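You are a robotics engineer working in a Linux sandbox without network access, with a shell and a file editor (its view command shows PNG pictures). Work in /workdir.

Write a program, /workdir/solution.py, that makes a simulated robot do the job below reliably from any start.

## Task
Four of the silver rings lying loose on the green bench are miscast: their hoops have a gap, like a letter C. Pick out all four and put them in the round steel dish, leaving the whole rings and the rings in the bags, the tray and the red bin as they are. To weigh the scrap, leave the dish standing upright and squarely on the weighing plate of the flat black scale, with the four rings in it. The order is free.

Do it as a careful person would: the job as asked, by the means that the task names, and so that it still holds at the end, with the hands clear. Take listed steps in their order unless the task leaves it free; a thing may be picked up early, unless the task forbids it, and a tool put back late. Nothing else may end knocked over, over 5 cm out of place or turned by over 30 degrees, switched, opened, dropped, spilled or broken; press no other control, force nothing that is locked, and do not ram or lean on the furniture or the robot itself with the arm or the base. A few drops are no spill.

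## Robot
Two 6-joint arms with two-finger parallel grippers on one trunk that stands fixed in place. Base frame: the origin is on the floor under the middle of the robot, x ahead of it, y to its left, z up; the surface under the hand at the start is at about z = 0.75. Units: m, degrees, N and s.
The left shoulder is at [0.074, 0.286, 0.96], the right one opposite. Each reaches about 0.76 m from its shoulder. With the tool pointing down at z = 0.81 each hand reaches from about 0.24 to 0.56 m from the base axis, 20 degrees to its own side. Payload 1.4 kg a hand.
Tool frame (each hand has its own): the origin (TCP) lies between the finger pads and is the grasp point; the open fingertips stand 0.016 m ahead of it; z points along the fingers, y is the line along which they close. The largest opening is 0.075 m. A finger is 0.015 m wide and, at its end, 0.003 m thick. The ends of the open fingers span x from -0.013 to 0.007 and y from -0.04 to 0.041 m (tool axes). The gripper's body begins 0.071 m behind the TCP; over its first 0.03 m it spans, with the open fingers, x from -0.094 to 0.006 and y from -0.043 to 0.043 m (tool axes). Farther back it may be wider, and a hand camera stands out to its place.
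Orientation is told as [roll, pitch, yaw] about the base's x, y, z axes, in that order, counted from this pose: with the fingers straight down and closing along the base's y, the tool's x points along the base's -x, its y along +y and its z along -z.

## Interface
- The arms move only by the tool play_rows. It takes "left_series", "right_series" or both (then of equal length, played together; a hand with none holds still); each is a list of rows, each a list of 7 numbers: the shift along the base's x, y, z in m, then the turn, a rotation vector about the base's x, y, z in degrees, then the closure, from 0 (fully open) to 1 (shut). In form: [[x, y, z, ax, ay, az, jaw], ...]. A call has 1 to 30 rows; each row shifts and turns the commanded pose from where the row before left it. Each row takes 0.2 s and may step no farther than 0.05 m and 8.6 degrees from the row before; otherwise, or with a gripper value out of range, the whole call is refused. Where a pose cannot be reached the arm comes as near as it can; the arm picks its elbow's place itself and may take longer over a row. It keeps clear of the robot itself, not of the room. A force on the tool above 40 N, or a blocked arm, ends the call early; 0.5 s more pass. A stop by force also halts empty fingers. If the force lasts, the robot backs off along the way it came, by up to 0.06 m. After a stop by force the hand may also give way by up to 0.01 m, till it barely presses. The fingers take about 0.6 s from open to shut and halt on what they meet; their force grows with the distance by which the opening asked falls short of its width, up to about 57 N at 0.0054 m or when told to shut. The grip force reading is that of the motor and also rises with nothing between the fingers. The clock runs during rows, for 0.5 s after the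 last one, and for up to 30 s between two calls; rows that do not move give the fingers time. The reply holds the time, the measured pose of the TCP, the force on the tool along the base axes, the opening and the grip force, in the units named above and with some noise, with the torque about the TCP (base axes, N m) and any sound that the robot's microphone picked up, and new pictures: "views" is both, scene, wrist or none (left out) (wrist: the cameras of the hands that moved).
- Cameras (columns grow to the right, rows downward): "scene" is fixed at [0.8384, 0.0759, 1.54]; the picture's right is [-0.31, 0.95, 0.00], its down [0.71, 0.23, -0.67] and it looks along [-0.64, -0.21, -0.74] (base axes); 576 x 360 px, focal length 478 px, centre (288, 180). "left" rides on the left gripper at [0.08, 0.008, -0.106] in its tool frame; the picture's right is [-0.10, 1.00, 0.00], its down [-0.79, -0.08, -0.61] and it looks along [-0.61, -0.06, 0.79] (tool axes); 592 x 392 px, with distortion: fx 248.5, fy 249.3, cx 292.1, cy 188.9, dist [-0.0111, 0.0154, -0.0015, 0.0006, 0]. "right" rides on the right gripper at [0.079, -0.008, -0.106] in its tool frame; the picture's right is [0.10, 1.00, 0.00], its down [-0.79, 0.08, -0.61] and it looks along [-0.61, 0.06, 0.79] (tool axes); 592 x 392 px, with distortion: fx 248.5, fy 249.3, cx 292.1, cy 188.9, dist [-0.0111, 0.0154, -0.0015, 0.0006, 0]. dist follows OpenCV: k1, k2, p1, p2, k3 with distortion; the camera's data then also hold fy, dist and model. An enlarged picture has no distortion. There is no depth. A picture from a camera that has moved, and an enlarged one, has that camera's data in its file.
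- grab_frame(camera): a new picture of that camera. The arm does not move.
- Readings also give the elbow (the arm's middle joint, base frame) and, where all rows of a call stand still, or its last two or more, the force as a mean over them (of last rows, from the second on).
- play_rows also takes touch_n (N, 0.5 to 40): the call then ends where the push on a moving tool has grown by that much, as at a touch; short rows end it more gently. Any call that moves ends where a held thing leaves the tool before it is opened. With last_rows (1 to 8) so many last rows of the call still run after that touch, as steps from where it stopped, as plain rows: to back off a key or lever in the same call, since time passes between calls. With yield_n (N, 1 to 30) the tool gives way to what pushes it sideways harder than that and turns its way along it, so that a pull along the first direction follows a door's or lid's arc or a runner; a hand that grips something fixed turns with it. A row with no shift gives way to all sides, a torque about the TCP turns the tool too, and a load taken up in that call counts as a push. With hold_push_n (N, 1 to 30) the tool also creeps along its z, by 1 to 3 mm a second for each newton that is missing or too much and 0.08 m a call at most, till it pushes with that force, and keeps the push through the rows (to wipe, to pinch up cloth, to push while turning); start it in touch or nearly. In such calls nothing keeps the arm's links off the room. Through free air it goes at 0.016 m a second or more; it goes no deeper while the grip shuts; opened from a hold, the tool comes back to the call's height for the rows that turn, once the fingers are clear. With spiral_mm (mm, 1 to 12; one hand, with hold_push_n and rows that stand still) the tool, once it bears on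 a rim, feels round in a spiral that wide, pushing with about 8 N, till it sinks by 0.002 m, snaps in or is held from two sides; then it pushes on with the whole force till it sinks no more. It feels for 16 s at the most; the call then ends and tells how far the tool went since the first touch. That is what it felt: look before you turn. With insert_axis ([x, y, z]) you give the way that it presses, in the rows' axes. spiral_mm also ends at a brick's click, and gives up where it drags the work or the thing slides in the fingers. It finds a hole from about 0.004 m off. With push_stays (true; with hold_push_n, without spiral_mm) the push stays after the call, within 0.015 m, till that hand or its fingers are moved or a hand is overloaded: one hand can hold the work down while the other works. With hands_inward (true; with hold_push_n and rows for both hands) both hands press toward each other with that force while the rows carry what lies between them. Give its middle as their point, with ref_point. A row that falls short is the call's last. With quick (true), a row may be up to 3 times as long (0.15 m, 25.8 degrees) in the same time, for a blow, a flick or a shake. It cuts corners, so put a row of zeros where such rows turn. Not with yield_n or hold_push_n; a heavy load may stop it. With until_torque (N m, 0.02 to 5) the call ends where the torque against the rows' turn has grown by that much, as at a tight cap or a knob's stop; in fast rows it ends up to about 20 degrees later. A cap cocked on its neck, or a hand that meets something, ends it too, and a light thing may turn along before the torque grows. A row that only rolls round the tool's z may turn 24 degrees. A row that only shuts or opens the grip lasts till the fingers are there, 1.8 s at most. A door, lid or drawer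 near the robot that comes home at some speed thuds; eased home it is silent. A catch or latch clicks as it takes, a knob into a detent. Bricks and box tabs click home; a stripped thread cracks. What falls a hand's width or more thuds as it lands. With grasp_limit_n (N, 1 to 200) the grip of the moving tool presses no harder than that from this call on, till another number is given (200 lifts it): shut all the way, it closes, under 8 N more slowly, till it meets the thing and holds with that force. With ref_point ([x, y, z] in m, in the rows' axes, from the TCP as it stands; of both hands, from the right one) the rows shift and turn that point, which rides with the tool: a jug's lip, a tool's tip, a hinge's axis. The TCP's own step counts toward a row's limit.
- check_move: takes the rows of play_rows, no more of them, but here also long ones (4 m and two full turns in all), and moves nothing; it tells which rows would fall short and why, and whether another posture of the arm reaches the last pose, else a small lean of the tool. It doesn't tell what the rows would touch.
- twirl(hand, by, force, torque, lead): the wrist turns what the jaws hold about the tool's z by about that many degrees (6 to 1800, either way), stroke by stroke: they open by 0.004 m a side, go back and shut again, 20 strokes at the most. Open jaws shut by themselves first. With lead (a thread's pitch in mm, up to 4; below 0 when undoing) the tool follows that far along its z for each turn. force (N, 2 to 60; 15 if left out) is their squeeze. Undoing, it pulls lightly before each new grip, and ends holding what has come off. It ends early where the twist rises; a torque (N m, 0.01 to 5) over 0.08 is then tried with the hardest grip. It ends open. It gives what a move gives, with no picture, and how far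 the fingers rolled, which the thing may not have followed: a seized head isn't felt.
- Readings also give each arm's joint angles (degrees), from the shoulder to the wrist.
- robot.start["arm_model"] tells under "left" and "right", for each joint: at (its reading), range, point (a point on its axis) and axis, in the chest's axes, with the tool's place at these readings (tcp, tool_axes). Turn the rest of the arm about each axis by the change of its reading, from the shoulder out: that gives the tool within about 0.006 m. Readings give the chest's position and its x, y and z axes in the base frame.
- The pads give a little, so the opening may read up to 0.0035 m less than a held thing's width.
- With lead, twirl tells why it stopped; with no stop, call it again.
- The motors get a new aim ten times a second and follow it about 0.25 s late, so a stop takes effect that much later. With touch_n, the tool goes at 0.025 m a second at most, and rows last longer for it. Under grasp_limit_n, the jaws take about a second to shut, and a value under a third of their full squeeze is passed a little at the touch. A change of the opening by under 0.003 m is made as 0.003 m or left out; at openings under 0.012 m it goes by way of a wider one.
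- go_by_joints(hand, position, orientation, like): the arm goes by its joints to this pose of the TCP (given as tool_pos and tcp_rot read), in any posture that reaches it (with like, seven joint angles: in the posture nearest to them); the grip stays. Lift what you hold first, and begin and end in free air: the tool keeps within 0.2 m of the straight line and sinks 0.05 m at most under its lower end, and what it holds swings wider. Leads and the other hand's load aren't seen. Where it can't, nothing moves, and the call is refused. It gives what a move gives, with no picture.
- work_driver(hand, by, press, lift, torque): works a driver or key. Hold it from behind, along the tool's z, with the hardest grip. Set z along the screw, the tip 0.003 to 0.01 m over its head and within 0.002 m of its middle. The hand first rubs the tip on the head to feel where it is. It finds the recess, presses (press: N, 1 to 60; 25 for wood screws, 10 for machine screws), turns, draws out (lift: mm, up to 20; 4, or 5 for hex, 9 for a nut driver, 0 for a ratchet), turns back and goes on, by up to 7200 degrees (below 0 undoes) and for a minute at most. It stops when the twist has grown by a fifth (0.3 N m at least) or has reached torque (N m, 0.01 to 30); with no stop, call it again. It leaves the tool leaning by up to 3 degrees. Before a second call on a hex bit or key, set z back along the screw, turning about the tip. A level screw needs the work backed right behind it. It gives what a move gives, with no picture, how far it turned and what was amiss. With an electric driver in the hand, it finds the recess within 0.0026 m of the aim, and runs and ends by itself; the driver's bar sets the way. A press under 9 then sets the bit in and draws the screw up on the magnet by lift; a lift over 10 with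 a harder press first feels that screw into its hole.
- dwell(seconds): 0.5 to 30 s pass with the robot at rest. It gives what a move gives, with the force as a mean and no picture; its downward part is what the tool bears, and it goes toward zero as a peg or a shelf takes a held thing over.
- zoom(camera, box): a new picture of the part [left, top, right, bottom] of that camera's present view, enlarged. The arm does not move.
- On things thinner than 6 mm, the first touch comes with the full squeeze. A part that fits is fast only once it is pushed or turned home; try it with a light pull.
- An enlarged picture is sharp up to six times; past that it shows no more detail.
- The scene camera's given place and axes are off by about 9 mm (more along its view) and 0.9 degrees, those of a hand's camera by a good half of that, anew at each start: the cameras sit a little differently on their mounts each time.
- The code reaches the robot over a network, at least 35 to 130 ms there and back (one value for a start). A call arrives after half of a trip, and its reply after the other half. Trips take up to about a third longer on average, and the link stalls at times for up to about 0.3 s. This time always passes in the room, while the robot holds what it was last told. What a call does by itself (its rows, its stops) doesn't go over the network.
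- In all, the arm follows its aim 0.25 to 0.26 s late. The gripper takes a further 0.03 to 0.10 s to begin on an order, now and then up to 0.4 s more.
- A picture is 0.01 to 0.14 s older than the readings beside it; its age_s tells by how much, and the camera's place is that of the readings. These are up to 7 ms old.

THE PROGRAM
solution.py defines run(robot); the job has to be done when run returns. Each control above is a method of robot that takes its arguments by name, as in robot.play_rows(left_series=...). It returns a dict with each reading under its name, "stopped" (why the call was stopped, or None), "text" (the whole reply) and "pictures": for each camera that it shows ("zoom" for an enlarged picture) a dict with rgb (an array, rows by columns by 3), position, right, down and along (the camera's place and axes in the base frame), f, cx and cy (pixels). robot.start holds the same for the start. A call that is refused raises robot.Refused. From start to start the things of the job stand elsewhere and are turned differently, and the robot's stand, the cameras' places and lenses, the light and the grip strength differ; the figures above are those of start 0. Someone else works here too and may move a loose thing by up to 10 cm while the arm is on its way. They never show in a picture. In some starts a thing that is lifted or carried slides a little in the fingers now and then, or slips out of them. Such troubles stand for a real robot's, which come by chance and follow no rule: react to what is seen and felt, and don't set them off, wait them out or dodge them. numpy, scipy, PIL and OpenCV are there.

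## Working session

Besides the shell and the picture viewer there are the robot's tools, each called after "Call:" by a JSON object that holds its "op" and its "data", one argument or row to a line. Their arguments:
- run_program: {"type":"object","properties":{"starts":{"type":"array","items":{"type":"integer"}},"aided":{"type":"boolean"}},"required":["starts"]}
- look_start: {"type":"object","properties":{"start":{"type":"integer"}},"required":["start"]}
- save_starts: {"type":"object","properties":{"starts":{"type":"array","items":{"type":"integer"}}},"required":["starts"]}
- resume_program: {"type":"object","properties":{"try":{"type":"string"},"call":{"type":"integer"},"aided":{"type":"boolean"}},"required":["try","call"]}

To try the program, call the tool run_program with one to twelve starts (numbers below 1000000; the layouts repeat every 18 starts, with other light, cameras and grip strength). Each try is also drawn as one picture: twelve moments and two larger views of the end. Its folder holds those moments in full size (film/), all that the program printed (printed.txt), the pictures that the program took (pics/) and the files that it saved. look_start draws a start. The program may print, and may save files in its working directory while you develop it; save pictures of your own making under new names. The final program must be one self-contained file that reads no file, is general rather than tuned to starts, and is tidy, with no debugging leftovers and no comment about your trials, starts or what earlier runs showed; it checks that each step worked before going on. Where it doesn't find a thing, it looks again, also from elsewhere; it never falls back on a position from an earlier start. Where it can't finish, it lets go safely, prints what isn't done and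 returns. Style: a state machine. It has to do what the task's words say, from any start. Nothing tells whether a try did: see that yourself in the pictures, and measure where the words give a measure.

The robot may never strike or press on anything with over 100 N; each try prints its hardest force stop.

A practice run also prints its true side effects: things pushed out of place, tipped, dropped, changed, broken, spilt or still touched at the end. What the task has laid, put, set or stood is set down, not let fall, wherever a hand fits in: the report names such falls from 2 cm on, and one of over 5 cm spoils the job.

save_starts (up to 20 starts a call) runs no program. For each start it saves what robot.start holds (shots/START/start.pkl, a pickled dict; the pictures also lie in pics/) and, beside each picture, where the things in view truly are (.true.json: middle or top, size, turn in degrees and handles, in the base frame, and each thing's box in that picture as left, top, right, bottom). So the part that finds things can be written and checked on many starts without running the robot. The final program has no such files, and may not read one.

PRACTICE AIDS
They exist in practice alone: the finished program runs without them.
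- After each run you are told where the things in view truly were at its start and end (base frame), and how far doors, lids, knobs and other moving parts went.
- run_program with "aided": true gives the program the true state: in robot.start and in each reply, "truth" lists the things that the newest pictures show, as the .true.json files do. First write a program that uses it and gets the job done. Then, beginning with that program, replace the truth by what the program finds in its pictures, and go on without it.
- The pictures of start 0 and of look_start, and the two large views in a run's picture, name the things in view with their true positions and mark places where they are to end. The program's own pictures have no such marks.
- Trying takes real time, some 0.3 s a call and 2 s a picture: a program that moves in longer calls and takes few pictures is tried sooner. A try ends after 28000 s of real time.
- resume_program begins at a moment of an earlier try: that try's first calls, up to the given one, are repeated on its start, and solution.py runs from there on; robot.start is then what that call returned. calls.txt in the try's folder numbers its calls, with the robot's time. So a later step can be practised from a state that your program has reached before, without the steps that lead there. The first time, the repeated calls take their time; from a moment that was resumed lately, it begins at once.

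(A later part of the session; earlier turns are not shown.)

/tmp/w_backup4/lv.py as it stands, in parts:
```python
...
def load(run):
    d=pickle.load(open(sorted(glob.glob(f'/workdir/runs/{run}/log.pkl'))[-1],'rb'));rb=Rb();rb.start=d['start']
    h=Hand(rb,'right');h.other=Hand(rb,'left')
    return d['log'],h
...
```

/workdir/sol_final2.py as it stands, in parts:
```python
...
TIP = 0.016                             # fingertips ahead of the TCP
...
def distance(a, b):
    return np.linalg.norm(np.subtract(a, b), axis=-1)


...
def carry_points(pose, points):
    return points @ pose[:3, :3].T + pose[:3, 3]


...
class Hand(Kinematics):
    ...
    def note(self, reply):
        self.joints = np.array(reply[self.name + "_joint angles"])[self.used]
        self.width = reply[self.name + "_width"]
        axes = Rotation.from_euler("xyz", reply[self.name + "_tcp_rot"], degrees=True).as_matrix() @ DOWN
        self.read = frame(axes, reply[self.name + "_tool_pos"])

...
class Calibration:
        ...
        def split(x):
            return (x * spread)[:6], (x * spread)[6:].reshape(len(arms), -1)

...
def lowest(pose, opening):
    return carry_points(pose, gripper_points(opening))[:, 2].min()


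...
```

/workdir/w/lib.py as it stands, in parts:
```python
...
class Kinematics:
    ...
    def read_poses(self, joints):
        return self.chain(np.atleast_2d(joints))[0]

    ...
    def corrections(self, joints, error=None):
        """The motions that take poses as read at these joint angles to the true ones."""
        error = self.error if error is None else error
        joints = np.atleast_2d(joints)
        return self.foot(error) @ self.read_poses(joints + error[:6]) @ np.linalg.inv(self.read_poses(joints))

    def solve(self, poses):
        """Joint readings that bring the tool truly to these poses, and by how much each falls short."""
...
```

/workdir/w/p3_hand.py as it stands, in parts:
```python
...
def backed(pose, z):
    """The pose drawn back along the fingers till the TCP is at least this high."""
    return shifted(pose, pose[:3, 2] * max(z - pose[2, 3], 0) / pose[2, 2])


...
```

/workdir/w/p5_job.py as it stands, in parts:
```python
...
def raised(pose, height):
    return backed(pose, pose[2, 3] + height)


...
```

Call:
{"op": "run_program", "data": {
  "starts": [501,307,403,208,502,504],
  "aided": true
}}

```text
start 501: the program ran to its end; ended at 408 s after 163 calls; force stops 0; side effects: miscast open ring was let fall 2 cm into its place; picture: runs/035_start501/film.png
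truly, at the start (base frame, m): miscast open ring middle [0.394, -0.152, 0.754], turned -34.0 degrees; steel weighing dish middle [0.528, -0.163, 0.771], turned -88.0 degrees; miscast open ring middle [0.301, -0.1, 0.754], turned -137.0 degrees; miscast open ring middle [0.373, 0.103, 0.754], turned 28.0 degrees; miscast open ring middle [0.288, -0.062, 0.754], turned -64.0 degrees; bench scale pan top [0.512, 0.13, 0.768], turned 90.0 degrees; bench scale middle [0.53, 0.13, 0.759], turned 90.0 degrees; domed ring middle [0.288, -0.724, 0.758], turned 90.0 degrees; domed ring middle [0.247, -0.748, 0.758], turned -133.0 degrees; small signet ring middle [0.382, -0.724, 0.757], turned 90.0 degrees; slim ring middle [0.44, -0.249, 0.752], turned 90.0 degrees; ribbed ring middle [0.29, -0.806, 0.758], turned 4.0 degrees; faceted band ring middle [0.435, -0.748, 0.757], turned -133.0 degrees; bench scale tare button middle [0.616, 0.185, 0.769], slid to -0.0 (shut 0.0, open 0.002); faceted band ring middle [0.476, -0.725, 0.757], turned 90.0 degrees; sorting tray middle [0.36, -0.81, 0.767], turned -180.0 degrees
truly, at the end (base frame, m): miscast open ring middle [0.532, 0.151, 0.786], turned 46.0 degrees; steel weighing dish middle [0.513, 0.127, 0.789], turned -62.0 degrees; miscast open ring middle [0.539, 0.111, 0.786], turned -134.0 degrees; miscast open ring middle [0.497, 0.157, 0.786], turned -40.0 degrees; miscast open ring middle [0.493, 0.116, 0.786], turned -135.0 degrees; bench scale pan top [0.512, 0.13, 0.768], turned 90.0 degrees; inspection lamp plug middle [0.287, 0.57, 0.812], turned 90.0 degrees; slim ring middle [0.44, -0.249, 0.752], turned 90.0 degrees; inspection lamp cord middle [0.4, 0.545, 0.754]; ring sizing stick middle [0.54, 0.53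, 0.851], turned 90.0 degrees; lower lamp arm middle [0.315, 0.753, 0.973], turned to -0.0 degrees (shut -25.0, open 15.0); domed ring middle [0.288, -0.724, 0.758], turned 90.0 degrees; slim ring middle [0.606, -0.411, 0.752], turned 112.0 degrees; faceted band ring middle [0.599, 0.309, 0.757], turned -83.0 degrees; faceted band ring middle [0.601, 0.371, 0.753], turned 24.0 degrees; faceted band ring middle [0.608, 0.357, 0.761], turned 4.0 degrees
truly, parts that move: bench scale tare button slides from 0 (shut) to 2 (open) mm: -0 at the start, -0 to -0 on the way, -0 at the end; lower lamp arm turns from -25 (shut) to 15 (open) degrees: -0 at the start, -0 to -0 on the way, -0 at the end; upper lamp arm turns from -35 (shut) to 25 (open) degrees: -0 at the start, -0 to -0 on the way, -0 at the end
lay: the arm stopped: stopped in row 7 (right hand): the held thing left the tool; the commanded pose is now the measured one
map sur siz gri shi set siz cou R R ins app pin car LAY rec sur siz cou ins app pin car lay siz cou fin | 163 calls 408 s

start 307: the program ran to its end; ended at 339 s after 157 calls; force stops 0; side effects: none; picture: runs/035_start307/film.png
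truly, at the start (base frame, m): miscast open ring middle [0.411, -0.054, 0.754], turned 14.0 degrees; steel weighing dish middle [0.576, -0.117, 0.771], turned -4.0 degrees; miscast open ring middle [0.355, 0.091, 0.754], turned -11.0 degrees; miscast open ring middle [0.388, -0.102, 0.754], turned 154.0 degrees; miscast open ring middle [0.23, 0.073, 0.754], turned 76.0 degrees; bench scale pan top [0.512, 0.13, 0.768], turned 90.0 degrees; slim ring middle [0.44, -0.249, 0.752], turned 90.0 degrees; bench scale middle [0.53, 0.13, 0.759], turned 90.0 degrees; bench scale tare button middle [0.616, 0.185, 0.769], slid to -0.0 (shut 0.0, open 0.002); faceted band ring middle [0.614, 0.261, 0.759], turned -20.0 degrees; faceted band ring middle [0.598, 0.309, 0.757], turned -83.0 degrees; faceted band ring middle [0.607, 0.302, 0.756], turned -31.0 degrees; faceted band ring middle [0.621, 0.297, 0.767], turned -58.0 degrees; faceted band ring middle [0.623, 0.292, 0.763], turned 12.0 degrees; faceted band ring middle [0.632, 0.28, 0.759], turned -42.0 degrees; faceted band ring middle [0.623, 0.305, 0.767], turned 132.0 degrees
truly, at the end (base frame, m): miscast open ring middle [0.525, 0.155, 0.786], turned 44.0 degrees; steel weighing dish middle [0.511, 0.131, 0.789], turned 23.0 degrees; miscast open ring middle [0.495, 0.152, 0.786], turned -52.0 degrees; miscast open ring middle [0.529, 0.121, 0.786], turned -101.0 degrees; miscast open ring middle [0.487, 0.115, 0.786], turned 45.0 degrees; bench scale pan top [0.512, 0.13, 0.768], turned 90.0 degrees; slim ring middle [0.44, -0.249, 0.752], turned 90.0 degrees; inspection lamp cord middle [0.4, 0.546, 0.754]; ring sizing stick middle [0.54, 0.53, 0.851], turned 90.0 degrees; domed ring middle [0.288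, -0.724, 0.758], turned 90.0 degrees; faceted band ring middle [0.598, 0.309, 0.757], turned -83.0 degrees; faceted band ring middle [0.601, 0.371, 0.753], turned 24.0 degrees; faceted band ring middle [0.608, 0.358, 0.761], turned 4.0 degrees; faceted band ring middle [0.607, 0.34, 0.759], turned -65.0 degrees; faceted band ring middle [0.604, 0.34, 0.753], turned -109.0 degrees; bench scale middle [0.53, 0.13, 0.759], turned 90.0 degrees
truly, parts that move: bench scale tare button slides from 0 (shut) to 2 (open) mm: -0 at the start, -0 to -0 on the way, -0 at the end; lower lamp arm turns from -25 (shut) to 15 (open) degrees: -0 at the start, -0 to -0 on the way, -0 at the end; upper lamp arm turns from -35 (shut) to 25 (open) degrees: -0 at the start, -0 to -0 on the way, -0 at the end
map sur siz gri shi set siz cou ins ins R R R ins app pin car lay siz cou fin | 157 calls 339 s

start 403: the program ran to its end; ended at 415 s after 194 calls; force stops 0; side effects: none; picture: runs/035_start403/film.png
truly, at the start (base frame, m): miscast open ring middle [0.446, -0.124, 0.754], turned 126.0 degrees; steel weighing dish middle [0.558, -0.014, 0.771], turned -177.0 degrees; miscast open ring middle [0.45, -0.058, 0.754], turned 144.0 degrees; miscast open ring middle [0.44, 0.067, 0.754], turned -121.0 degrees; miscast open ring middle [0.235, 0.074, 0.754], turned 57.0 degrees; bench scale pan top [0.512, 0.18, 0.768], turned 90.0 degrees; slim ring middle [0.44, -0.199, 0.752], turned 90.0 degrees; bench scale middle [0.53, 0.18, 0.759], turned 90.0 degrees; bench scale tare button middle [0.616, 0.235, 0.769], slid to -0.0 (shut 0.0, open 0.002); faceted band ring middle [0.614, 0.311, 0.759], turned -20.0 degrees; faceted band ring middle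 [0.598, 0.359, 0.757], turned -83.0 degrees; faceted band ring middle [0.607, 0.352, 0.756], turned -31.0 degrees; faceted band ring middle [0.621, 0.347, 0.767], turned -58.0 degrees; small signet ring middle [0.618, -0.333, 0.755], turned -38.0 degrees; faceted band ring middle [0.623, 0.342, 0.763], turned 12.0 degrees; faceted band ring middle [0.623, 0.355, 0.767], turned 132.0 degrees
truly, at the end (base frame, m): miscast open ring middle [0.541, 0.169, 0.786], turned -39.0 degrees; steel weighing dish middle [0.51, 0.182, 0.789], turned -152.0 degrees; miscast open ring middle [0.527, 0.164, 0.789], turned 88.0 degrees; miscast open ring middle [0.495, 0.199, 0.786], turned 167.0 degrees; miscast open ring middle [0.497, 0.157, 0.786], turned 45.0 degrees; bench scale pan top [0.512, 0.18, 0.768], turned 90.0 degrees; inspection lamp plug middle [0.287, 0.62, 0.812], turned 90.0 degrees; slim ring middle [0.44, -0.199, 0.752], turned 90.0 degrees; inspection lamp cord middle [0.4, 0.596, 0.754]; domed ring middle [0.288, -0.674, 0.758], turned 90.0 degrees; small signet ring middle [0.382, -0.673, 0.757], turned 90.0 degrees; bench scale middle [0.53, 0.18, 0.759], turned 90.0 degrees; domed ring middle [0.247, -0.698, 0.758], turned -133.0 degrees; ring sizing stick middle [0.54, 0.58, 0.851], turned 90.0 degrees; slim ring middle [0.606, -0.361, 0.752], turned 112.0 degrees; faceted band ring middle [0.598, 0.359, 0.757], turned -83.0 degrees
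truly, parts that move: bench scale tare button slides from 0 (shut) to 2 (open) mm: -0 at the start, -0 to -0 on the way, -0 at the end
map sur siz gri shi set siz gri shi set siz gri shi set siz cou R ins R R ins app pin car lay siz cou fin | 194 calls 415 s

start 208: the program ran to its end; ended at 456 s after 192 calls; force stops 0; side effects: none; picture: runs/035_start208/film.png
truly, at the start (base frame, m): miscast open ring middle [0.306, -0.094, 0.754], turned 9.0 degrees; steel weighing dish middle [0.492, -0.065, 0.771], turned -8.0 degrees; miscast open ring middle [0.356, -0.115, 0.754], turned -44.0 degrees; miscast open ring middle [0.304, -0.038, 0.754], turned -144.0 degrees; miscast open ring middle [0.308, 0.009, 0.754], turned 148.0 degrees; bench scale pan top [0.462, 0.18, 0.768], turned 90.0 degrees; slim ring middle [0.39, -0.199, 0.752], turned 90.0 degrees; bench scale middle [0.48, 0.18, 0.759], turned 90.0 degrees; bench scale tare button middle [0.566, 0.235, 0.769], slid to -0.0 (shut 0.0, open 0.002); faceted band ring middle [0.564, 0.311, 0.759], turned -20.0 degrees; small signet ring middle [0.636, 0.126, 0.753], turned -45.0 degrees; small signet ring middle [0.568, -0.333, 0.755], turned -38.0 degrees; slim ring middle [0.586, -0.319, 0.756], turned -109.0 degrees; faceted band ring middle [0.548, 0.359, 0.757], turned -83.0 degrees; faceted band ring middle [0.571, 0.347, 0.767], turned -58.0 degrees; faceted band ring middle [0.557, 0.352, 0.756], turned -31.0 degrees
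truly, at the end (base frame, m): miscast open ring middle [0.433, 0.189, 0.786], turned 53.0 degrees; steel weighing dish middle [0.462, 0.182, 0.789], turned 19.0 degrees; miscast open ring middle [0.502, 0.183, 0.791], turned -73.0 degrees; miscast open ring middle [0.455, 0.161, 0.786], turned -154.0 degrees; miscast open ring middle [0.484, 0.211, 0.786], turned -137.0 degrees; bench scale pan top [0.462, 0.18, 0.768], turned 90.0 degrees; slim ring middle [0.39, -0.199, 0.752], turned 90.0 degrees; inspection lamp cord middle [0.35, 0.596, 0.754]; bench scale middle [0.48, 0.18, 0.759], turned 90.0 degrees; faceted band ring middle [0.548, 0.359, 0.757], turned -83.0 degrees; domed ring middle [0.238, -0.674, 0.758], turned 90.0 degrees; ring sizing stick middle [0.49, 0.58, 0.851], turned 90.0 degrees; slim ring middle [0.556, -0.361, 0.752], turned 112.0 degrees; small signet ring middle [0.558, -0.403, 0.753], turned 109.0 degrees; faceted band ring middle [0.557, 0.39, 0.759], turned -65.0 degrees; faceted band ring middle [0.557, 0.352, 0.756], turned -31.0 degrees
truly, parts that move: bench scale tare button slides from 0 (shut) to 2 (open) mm: -0 at the start, -0 to -0 on the way, -0 at the end
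grip_dish: the dish is not where it was
map sur siz GRI rec sur siz gri shi set siz gri shi set siz cou R R R ins app pin car lay siz cou fin | 192 calls 456 s

start 502: the program ran to its end; ended at 362 s after 160 calls; force stops 0; side effects: none; picture: runs/035_start502/film.png
truly, at the start (base frame, m): miscast open ring middle [0.389, -0.016, 0.754], turned -98.0 degrees; steel weighing dish middle [0.53, -0.063, 0.771], turned 155.0 degrees; miscast open ring middle [0.208, 0.051, 0.754], turned -16.0 degrees; miscast open ring middle [0.319, -0.039, 0.754], turned 145.0 degrees; miscast open ring middle [0.325, 0.096, 0.754], turned -4.0 degrees; bench scale pan top [0.462, 0.18, 0.768], turned 90.0 degrees; bench scale middle [0.48, 0.18, 0.759], turned 90.0 degrees; slim ring middle [0.39, -0.199, 0.752], turned 90.0 degrees; bench scale tare button middle [0.566, 0.235, 0.769], slid to -0.0 (shut 0.0, open 0.002); faceted band ring middle [0.564, 0.311, 0.759], turned -20.0 degrees; faceted band ring middle [0.549, 0.359, 0.757], turned -83.0 degrees; faceted band ring middle [0.557, 0.352, 0.756], turned -31.0 degrees; faceted band ring middle [0.571, 0.347, 0.767], turned -58.0 degrees; faceted band ring middle [0.573, 0.341, 0.763], turned 12.0 degrees; faceted band ring middle [0.582, 0.33, 0.759], turned -42.0 degrees; faceted band ring middle [0.573, 0.355, 0.767], turned 132.0 degrees
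truly, at the end (base frame, m): miscast open ring middle [0.435, 0.18, 0.786], turned -164.0 degrees; steel weighing dish middle [0.462, 0.177, 0.789], turned 180.0 degrees; miscast open ring middle [0.449, 0.153, 0.786], turned 46.0 degrees; miscast open ring middle [0.456, 0.207, 0.786], turned 143.0 degrees; miscast open ring middle [0.482, 0.157, 0.786], turned 51.0 degrees; bench scale pan top [0.462, 0.18, 0.768], turned 90.0 degrees; slim ring middle [0.39, -0.199, 0.752], turned 90.0 degrees; inspection lamp cord middle [0.35, 0.595, 0.754]; bench scale middle [0.48, 0.18, 0.759], turned 90.0 degrees; domed ring middle [0.238, -0.674, 0.758], turned 90.0 degrees; faceted band ring middle [0.549, 0.359, 0.757], turned -83.0 degrees; ring sizing stick middle [0.49, 0.58, 0.851], turned 90.0 degrees; slim ring middle [0.556, -0.361, 0.752], turned 112.0 degrees; small signet ring middle [0.558, -0.403, 0.753], turned 109.0 degrees; faceted band ring middle [0.557, 0.39, 0.759], turned -65.0 degrees; faceted band ring middle [0.555, 0.39, 0.753], turned -109.0 degrees
truly, parts that move: bench scale tare button slides from 0 (shut) to 2 (open) mm: -0 at the start, -0 to -0 on the way, -0 at the end
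map sur siz gri shi set siz cou R R R ins ins app pin car lay siz cou fin | 160 calls 362 s

start 504: the program ran to its end; ended at 331 s after 145 calls; force stops 0; side effects: none; picture: runs/035_start504/film.png
truly, at the start (base frame, m): miscast open ring middle [0.192, -0.124, 0.754], turned 10.0 degrees; steel weighing dish middle [0.458, -0.232, 0.771], turned -57.0 degrees; miscast open ring middle [0.306, -0.158, 0.754], turned 73.0 degrees; miscast open ring middle [0.328, -0.062, 0.754], turned -152.0 degrees; miscast open ring middle [0.194, 0.093, 0.754], turned -27.0 degrees; bench scale pan top [0.412, 0.08, 0.768], turned 90.0 degrees; slim ring middle [0.34, -0.299, 0.752], turned 90.0 degrees; bench scale middle [0.43, 0.08, 0.759], turned 90.0 degrees; small signet ring middle [0.518, -0.433, 0.755], turned -38.0 degrees; slim ring middle [0.536, -0.419, 0.756], turned -109.0 degrees; bench scale tare button middle [0.516, 0.135, 0.769], slid to -0.0 (shut 0.0, open 0.002); slim ring middle [0.506, -0.461, 0.752], turned 112.0 degrees; small signet ring middle [0.548, -0.415, 0.753], turned 124.0 degrees; small signet ring middle [0.547, -0.423, 0.762], turned -27.0 degrees; small signet ring middle [0.543, -0.441, 0.756], turned -161.0 degrees; small signet ring middle [0.534, -0.457, 0.763], turned -82.0 degrees
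truly, at the end (base frame, m): miscast open ring middle [0.38, 0.071, 0.786], turned -41.0 degrees; steel weighing dish middle [0.409, 0.08, 0.789], turned -17.0 degrees; miscast open ring middle [0.41, 0.116, 0.786], turned 144.0 degrees; miscast open ring middle [0.451, 0.07, 0.786], turned 153.0 degrees; miscast open ring middle [0.42, 0.052, 0.786], turned 12.0 degrees; bench scale pan top [0.412, 0.08, 0.768], turned 90.0 degrees; slim ring middle [0.34, -0.299, 0.752], turned 90.0 degrees; inspection lamp cord middle [0.3, 0.495, 0.754]; ring sizing stick middle [0.44, 0.48, 0.851], turned 90.0 degrees; faceted band ring middle [0.501, 0.321, 0.753], turned 24.0 degrees; faceted band ring middle [0.508, 0.307, 0.761], turned 4.0 degrees; faceted band ring middle [0.507, 0.29, 0.759], turned -65.0 degrees; faceted band ring middle [0.515, 0.331, 0.759], turned -39.0 degrees; faceted band ring middle [0.505, 0.29, 0.753], turned -109.0 degrees; faceted band ring middle [0.499, 0.259, 0.757], turned -83.0 degrees; faceted band ring middle [0.517, 0.342, 0.753], turned 81.0 degrees
truly, parts that move: bench scale tare button slides from 0 (shut) to 2 (open) mm: -0 at the start, -0 to -0 on the way, -0 at the end; upper lamp arm turns from -35 (shut) to 25 (open) degrees: -0 at the start, -0 to -0 on the way, -0 at the end; lower lamp arm turns from -25 (shut) to 15 (open) degrees: -0 at the start, -0 to -0 on the way, -0 at the end
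map sur siz gri shi set siz cou R R R ins app pin car lay siz cou fin | 145 calls 331 s
```

```bash
cd /workdir; cp sol_final2.py solution.py; cd w; cat > t65.py <<'E'
from lv import *
import glob,sys
for f in sorted(glob.glob('/workdir/runs/%s*/log.pkl'%sys.argv[1])):
    run=f.split('/')[-2];log,h=load(run);seq=[];dishes=[]
    for e in log:
        if e['call']=='play_rows' and e['state']=='carry':
            h.error=e['error'];h.note(e['reply']);p=h.pose
            seq.append((lowest(p,h.width)*1e3,carry_points(p,np.array([0,0,TIP-.004])),p[2,3]*1e3,np.degrees(np.arccos(min(1,-p[2,2])))))
        if e['call']=='grab_frame' and e['kw']['camera']=='right':
            T=e['reply'].get('truth') or []
            d=[t for t in T if t['name']=='steel weighing dish']
            if d and e['state'] in('count','carry'): dishes.append(tuple(d[0]['centre'][:2])+(d[0]['yaw'],))
            if e['state']=='carry':
                r=max([t for t in T if 'miscast' in t['name']],key=lambda t:t['centre'][2])
                print(run,' | '.join('low %.0f r %3.0f'%(l,distance(t[:2],d[0]['centre'][:2])*1e3) for l,t,_,_ in seq),'tcp %.0f lean %.0f tip %.0f TRUE %.0f foot %.0f tilt %d'%(seq[-1][2],seq[-1][3],seq[-1][1][2]*1e3,r['centre'][2]*1e3,r['foot_top_z'][0]*1e3,r['tilt']));seq=[]
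    print('   dish',sorted(set(dishes)))
E
python3 t65.py 035; grep -h "size_up" ../runs/035_start403/notes.txt ../runs/035_start208/notes.txt
```

```text
035_start208 low 819 r 287 | low 821 r  49 tcp 839 lean 28 tip 828 TRUE 830 foot 821 tilt 10
035_start208 low 819 r 323 | low 820 r  47 tcp 837 lean 35 tip 827 TRUE 832 foot 820 tilt 48
035_start208 low 819 r 239 | low 821 r 238 | low 824 r  18 | low 825 r  11 tcp 841 lean 42 tip 832 TRUE 834 foot 824 tilt 27
035_start208 low 819 r 319 | low 820 r 318 | low 823 r  35 | low 824 r  33 tcp 841 lean 35 tip 831 TRUE 835 foot 823 tilt 52
   dish [(0.462, 0.182, 19.0)]
035_start307 low 818 r 288 | low 822 r 286 | low 825 r  49 tcp 842 lean 35 tip 832 TRUE 833 foot 822 tilt 49
035_start307 low 818 r 173 | low 819 r 172 | low 823 r  27 tcp 843 lean 28 tip 832 TRUE 831 foot 820 tilt 29
035_start307 low 818 r 264 | low 820 r 262 | low 820 r  61 | low 820 r  39 tcp 840 lean 35 tip 831 TRUE 833 foot 821 tilt 26
035_start307 low 817 r 212 | low 823 r 210 | low 827 r   8 tcp 843 lean 42 tip 834 TRUE 838 foot 827 tilt 55
   dish [(0.511, 0.131, 23.0)]
035_start403 low 820 r 295 | low 830 r  54 tcp 847 lean 36 tip 837 TRUE 836 foot 825 tilt 59
035_start403 low 818 r 160 | low 822 r 156 | low 818 r  51 | low 818 r  49 tcp 838 lean 42 tip 829 TRUE 827 foot 816 tilt 25
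035_start403 low 820 r 317 | low 823 r 242 | low 822 r  57 | low 821 r  31 tcp 841 lean 35 tip 831 TRUE 829 foot 817 tilt 37
035_start403 low 822 r 251 | low 820 r  45 | low 819 r  45 tcp 839 lean 42 tip 830 TRUE 830 foot 816 tilt 54
   dish [(0.51, 0.182, -152.0)]
035_start501 low 821 r 303 | low 825 r  57 tcp 842 lean 29 tip 832 TRUE 833 foot 824 tilt 14
035_start501 low 820 r 320 | low 822 r  29 tcp 839 lean 35 tip 829 TRUE 829 foot 819 tilt 21
035_start501 low 816 r 172 | low 824 r 171 | low 821 r 171 | low 822 r  37 tcp 842 lean 29 tip 832 TRUE 833 foot 825 tilt 7
035_start501 low 819 r 308 | low 822 r 305 | low 825 r  28 tcp 841 lean 42 tip 832 TRUE 835 foot 823 tilt 56
   dish [(0.513, 0.127, -62.0)]
035_start502 low 820 r 276 | low 822 r  47 | low 822 r  47 tcp 839 lean 28 tip 829 TRUE 831 foot 820 tilt 58
035_start502 low 821 r 261 | low 820 r  34 tcp 841 lean 28 tip 830 TRUE 832 foot 822 tilt 17
035_start502 low 817 r 176 | low 819 r 176 | low 825 r  32 | low 825 r  32 tcp 842 lean 35 tip 832 TRUE 835 foot 825 tilt 41
035_start502 low 817 r 209 | low 823 r 207 | low 821 r  51 | low 822 r  51 tcp 842 lean 35 tip 832 TRUE 833 foot 821 tilt 25
   dish [(0.462, 0.177, 180.0)]
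035_start504 low 821 r 279 | low 823 r  28 tcp 839 lean 0 tip 827 TRUE 827 foot 817 tilt 29
035_start504 low 817 r 199 | low 820 r 199 | low 823 r  31 tcp 840 lean 10 tip 829 TRUE 829 foot 818 tilt 40
035_start504 low 820 r 261 | low 823 r  24 | low 823 r  24 tcp 840 lean 10 tip 829 TRUE 831 foot 821 tilt 16
035_start504 low 819 r 175 | low 819 r 175 | low 820 r 174 | low 822 r  26 | low 822 r  26 tcp 840 lean 10 tip 828 TRUE 828 foot 816 tilt 23
   dish [(0.409, 0.08, -17.0)]
21 56s size_up off [  42.5 -194.8  -18. ] dish 1.00 scale 0.69
42 99s size_up off [ 7.  -4.1  0. ] dish 0.83 scale 0.49
64 137s size_up off [-3.8  3.2  0. ] dish 0.88 scale 0.50
86 174s size_up off [-2.   2.6  0. ] dish 0.87 scale 0.50
189 402s size_up off [-2.1  2.6  0. ] dish 0.82 scale 0.52
21 58s size_up off [  30.  -243.8  -18. ] dish 1.00 scale 0.59
44 122s size_up off [  39.4 -330.2  -18. ] dish 1.00 scale 0.59
64 169s size_up off [-3.5 -5.8  0. ] dish 0.80 scale 0.42
87 208s size_up off [-0.1  2.2  0. ] dish 0.77 scale 0.43
187 443s size_up off [-0.   2.1  0. ] dish 0.76 scale 0.42
```

```bash
cd /workdir/w; grep -l "left the tool\|nothing is in" ../runs/0*/notes.txt ../runs/0*/printed.txt | tr '\n' ' '; cat > t66.py <<'E'
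from lv import *
import glob
rows=[]
for f in sorted(glob.glob('/workdir/runs/0[123]*/log.pkl')):
    run=f.split('/')[-2]
    if run<'015' or run.startswith('021'): continue
    log,h=load(run)
    seq=[];looked=False
    for e in log:
        if e['call']=='grab_frame' and e['state']=='carry': looked=True
        if e['call']=='play_rows' and e['state']=='carry' and e['hand']=='right':
            h.error=e['error'];h.note(e['reply'])
            seq.append((h.pose,h.joints.copy(),e['command'],e['error']))
        if e['call']=='state' and e['state']=='carry':
            if looked and seq:
                plan=raised(e['target'],0.04) if run<'035' else backed(e['target'],0.838)
                p,q,c,h.error=seq[-1]
                q0=[s for s in seq if abs(s[2]-c).max()>1e-9][-1][1]
                w=h.solve(plan)[0][0]
                trim=c-w-h.FRICTION*np.clip((w-q0)/0.1,-1,1)
                z=lambda j:(h.corrections(j)[0]@h.read_poses(j)[0])[2,3]*1e3
                rows.append(((p[2,3]-plan[2,3])*1e3,z(w+trim)-z(w),np.degrees(np.arccos(min(1,-plan[2,2]))),np.sign(w-q0)[1],(w-q0)[1],(w-q0)[2]))
            seq=[];looked=False
R=np.array(rows);print(len(R))
print('err',np.percentile(R[:,0],[0,5,25,50,75,95,100]),'trim z',np.percentile(R[:,1],[0,5,25,50,75,95,100]))
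print('corr',np.corrcoef(R[:,0],R[:,1])[0,1],'fit',np.polyfit(R[:,1],R[:,0],1))
d=R[:,0]-R[:,1];print('without trim',np.percentile(d,[0,5,25,50,75,95,100]),d.std(),R[:,0].std())
for l in (0,10,20,28,35,42):
    m=abs(R[:,2]-l)<2;print(l,m.sum(),np.percentile(R[m,0],[0,50,100]),np.percentile(d[m],[0,50,100]))
E
python3 t66.py
```

```text
../runs/016_start200/notes.txt ../runs/016_start201/notes.txt ../runs/016_start202/notes.txt ../runs/017_start200/notes.txt ../runs/017_start201/notes.txt ../runs/017_start202/notes.txt ../runs/019_start203/notes.txt ../runs/019_start206/notes.txt ../runs/019_start207/notes.txt ../runs/035_start501/notes.txt ../runs/016_start200/printed.txt ../runs/016_start201/printed.txt ../runs/016_start202/printed.txt ../runs/017_start200/printed.txt ../runs/017_start201/printed.txt ../runs/017_start202/printed.txt ../runs/019_start203/printed.txt ../runs/019_start206/printed.txt ../runs/019_start207/printed.txt ../runs/025_start501/printed.txt ../runs/035_start501/printed.txt 104
err [-4.4 -2.   0.4  1.4  3.1  4.5  8.8] trim z [-6.6 -3.6  0.   2.4  3.9  5.8  8. ]
corr 0.6077596445295359 fit [0.5 0.7]
without trim [-4.9 -3.7 -1.6 -0.8  0.7  3.4  8.8] 2.2790277803103764 2.146989591165808
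0 4 [-0.   1.   2.1] [-2.  -1.  -0.8]
10 15 [-2.1  0.9  2.5] [-3.7 -0.6  4.5]
20 29 [-3.8  0.8  5.3] [-4.9 -1.   4.2]
28 16 [-3.   3.2  4.5] [-2.5  0.3  3.2]
35 27 [-2.3  2.1  8.8] [-3.7 -0.8  8.8]
42 13 [-4.4  3.2  5.4] [-4.4  0.1  7.2]
```

```bash
cd /workdir; cp sol_final2.py solution.py; md5sum solution.py; tail -5 solution.py; grep -n "open(\|pickle\|truth" solution.py; python3 -m pyflakes solution.py 2>/dev/null; awk 'length>122' solution.py | wc -l
```

```text
23bdf8e8792f6dc7f2c26e2acbeb341d  solution.py
            print("Not done: the dish does not stand squarely on the weighing plate.")


def run(robot):
    Job(robot).run()
593:    def is_open(self):
1148:        if self.ring.found and self.ring.is_open():
0
```

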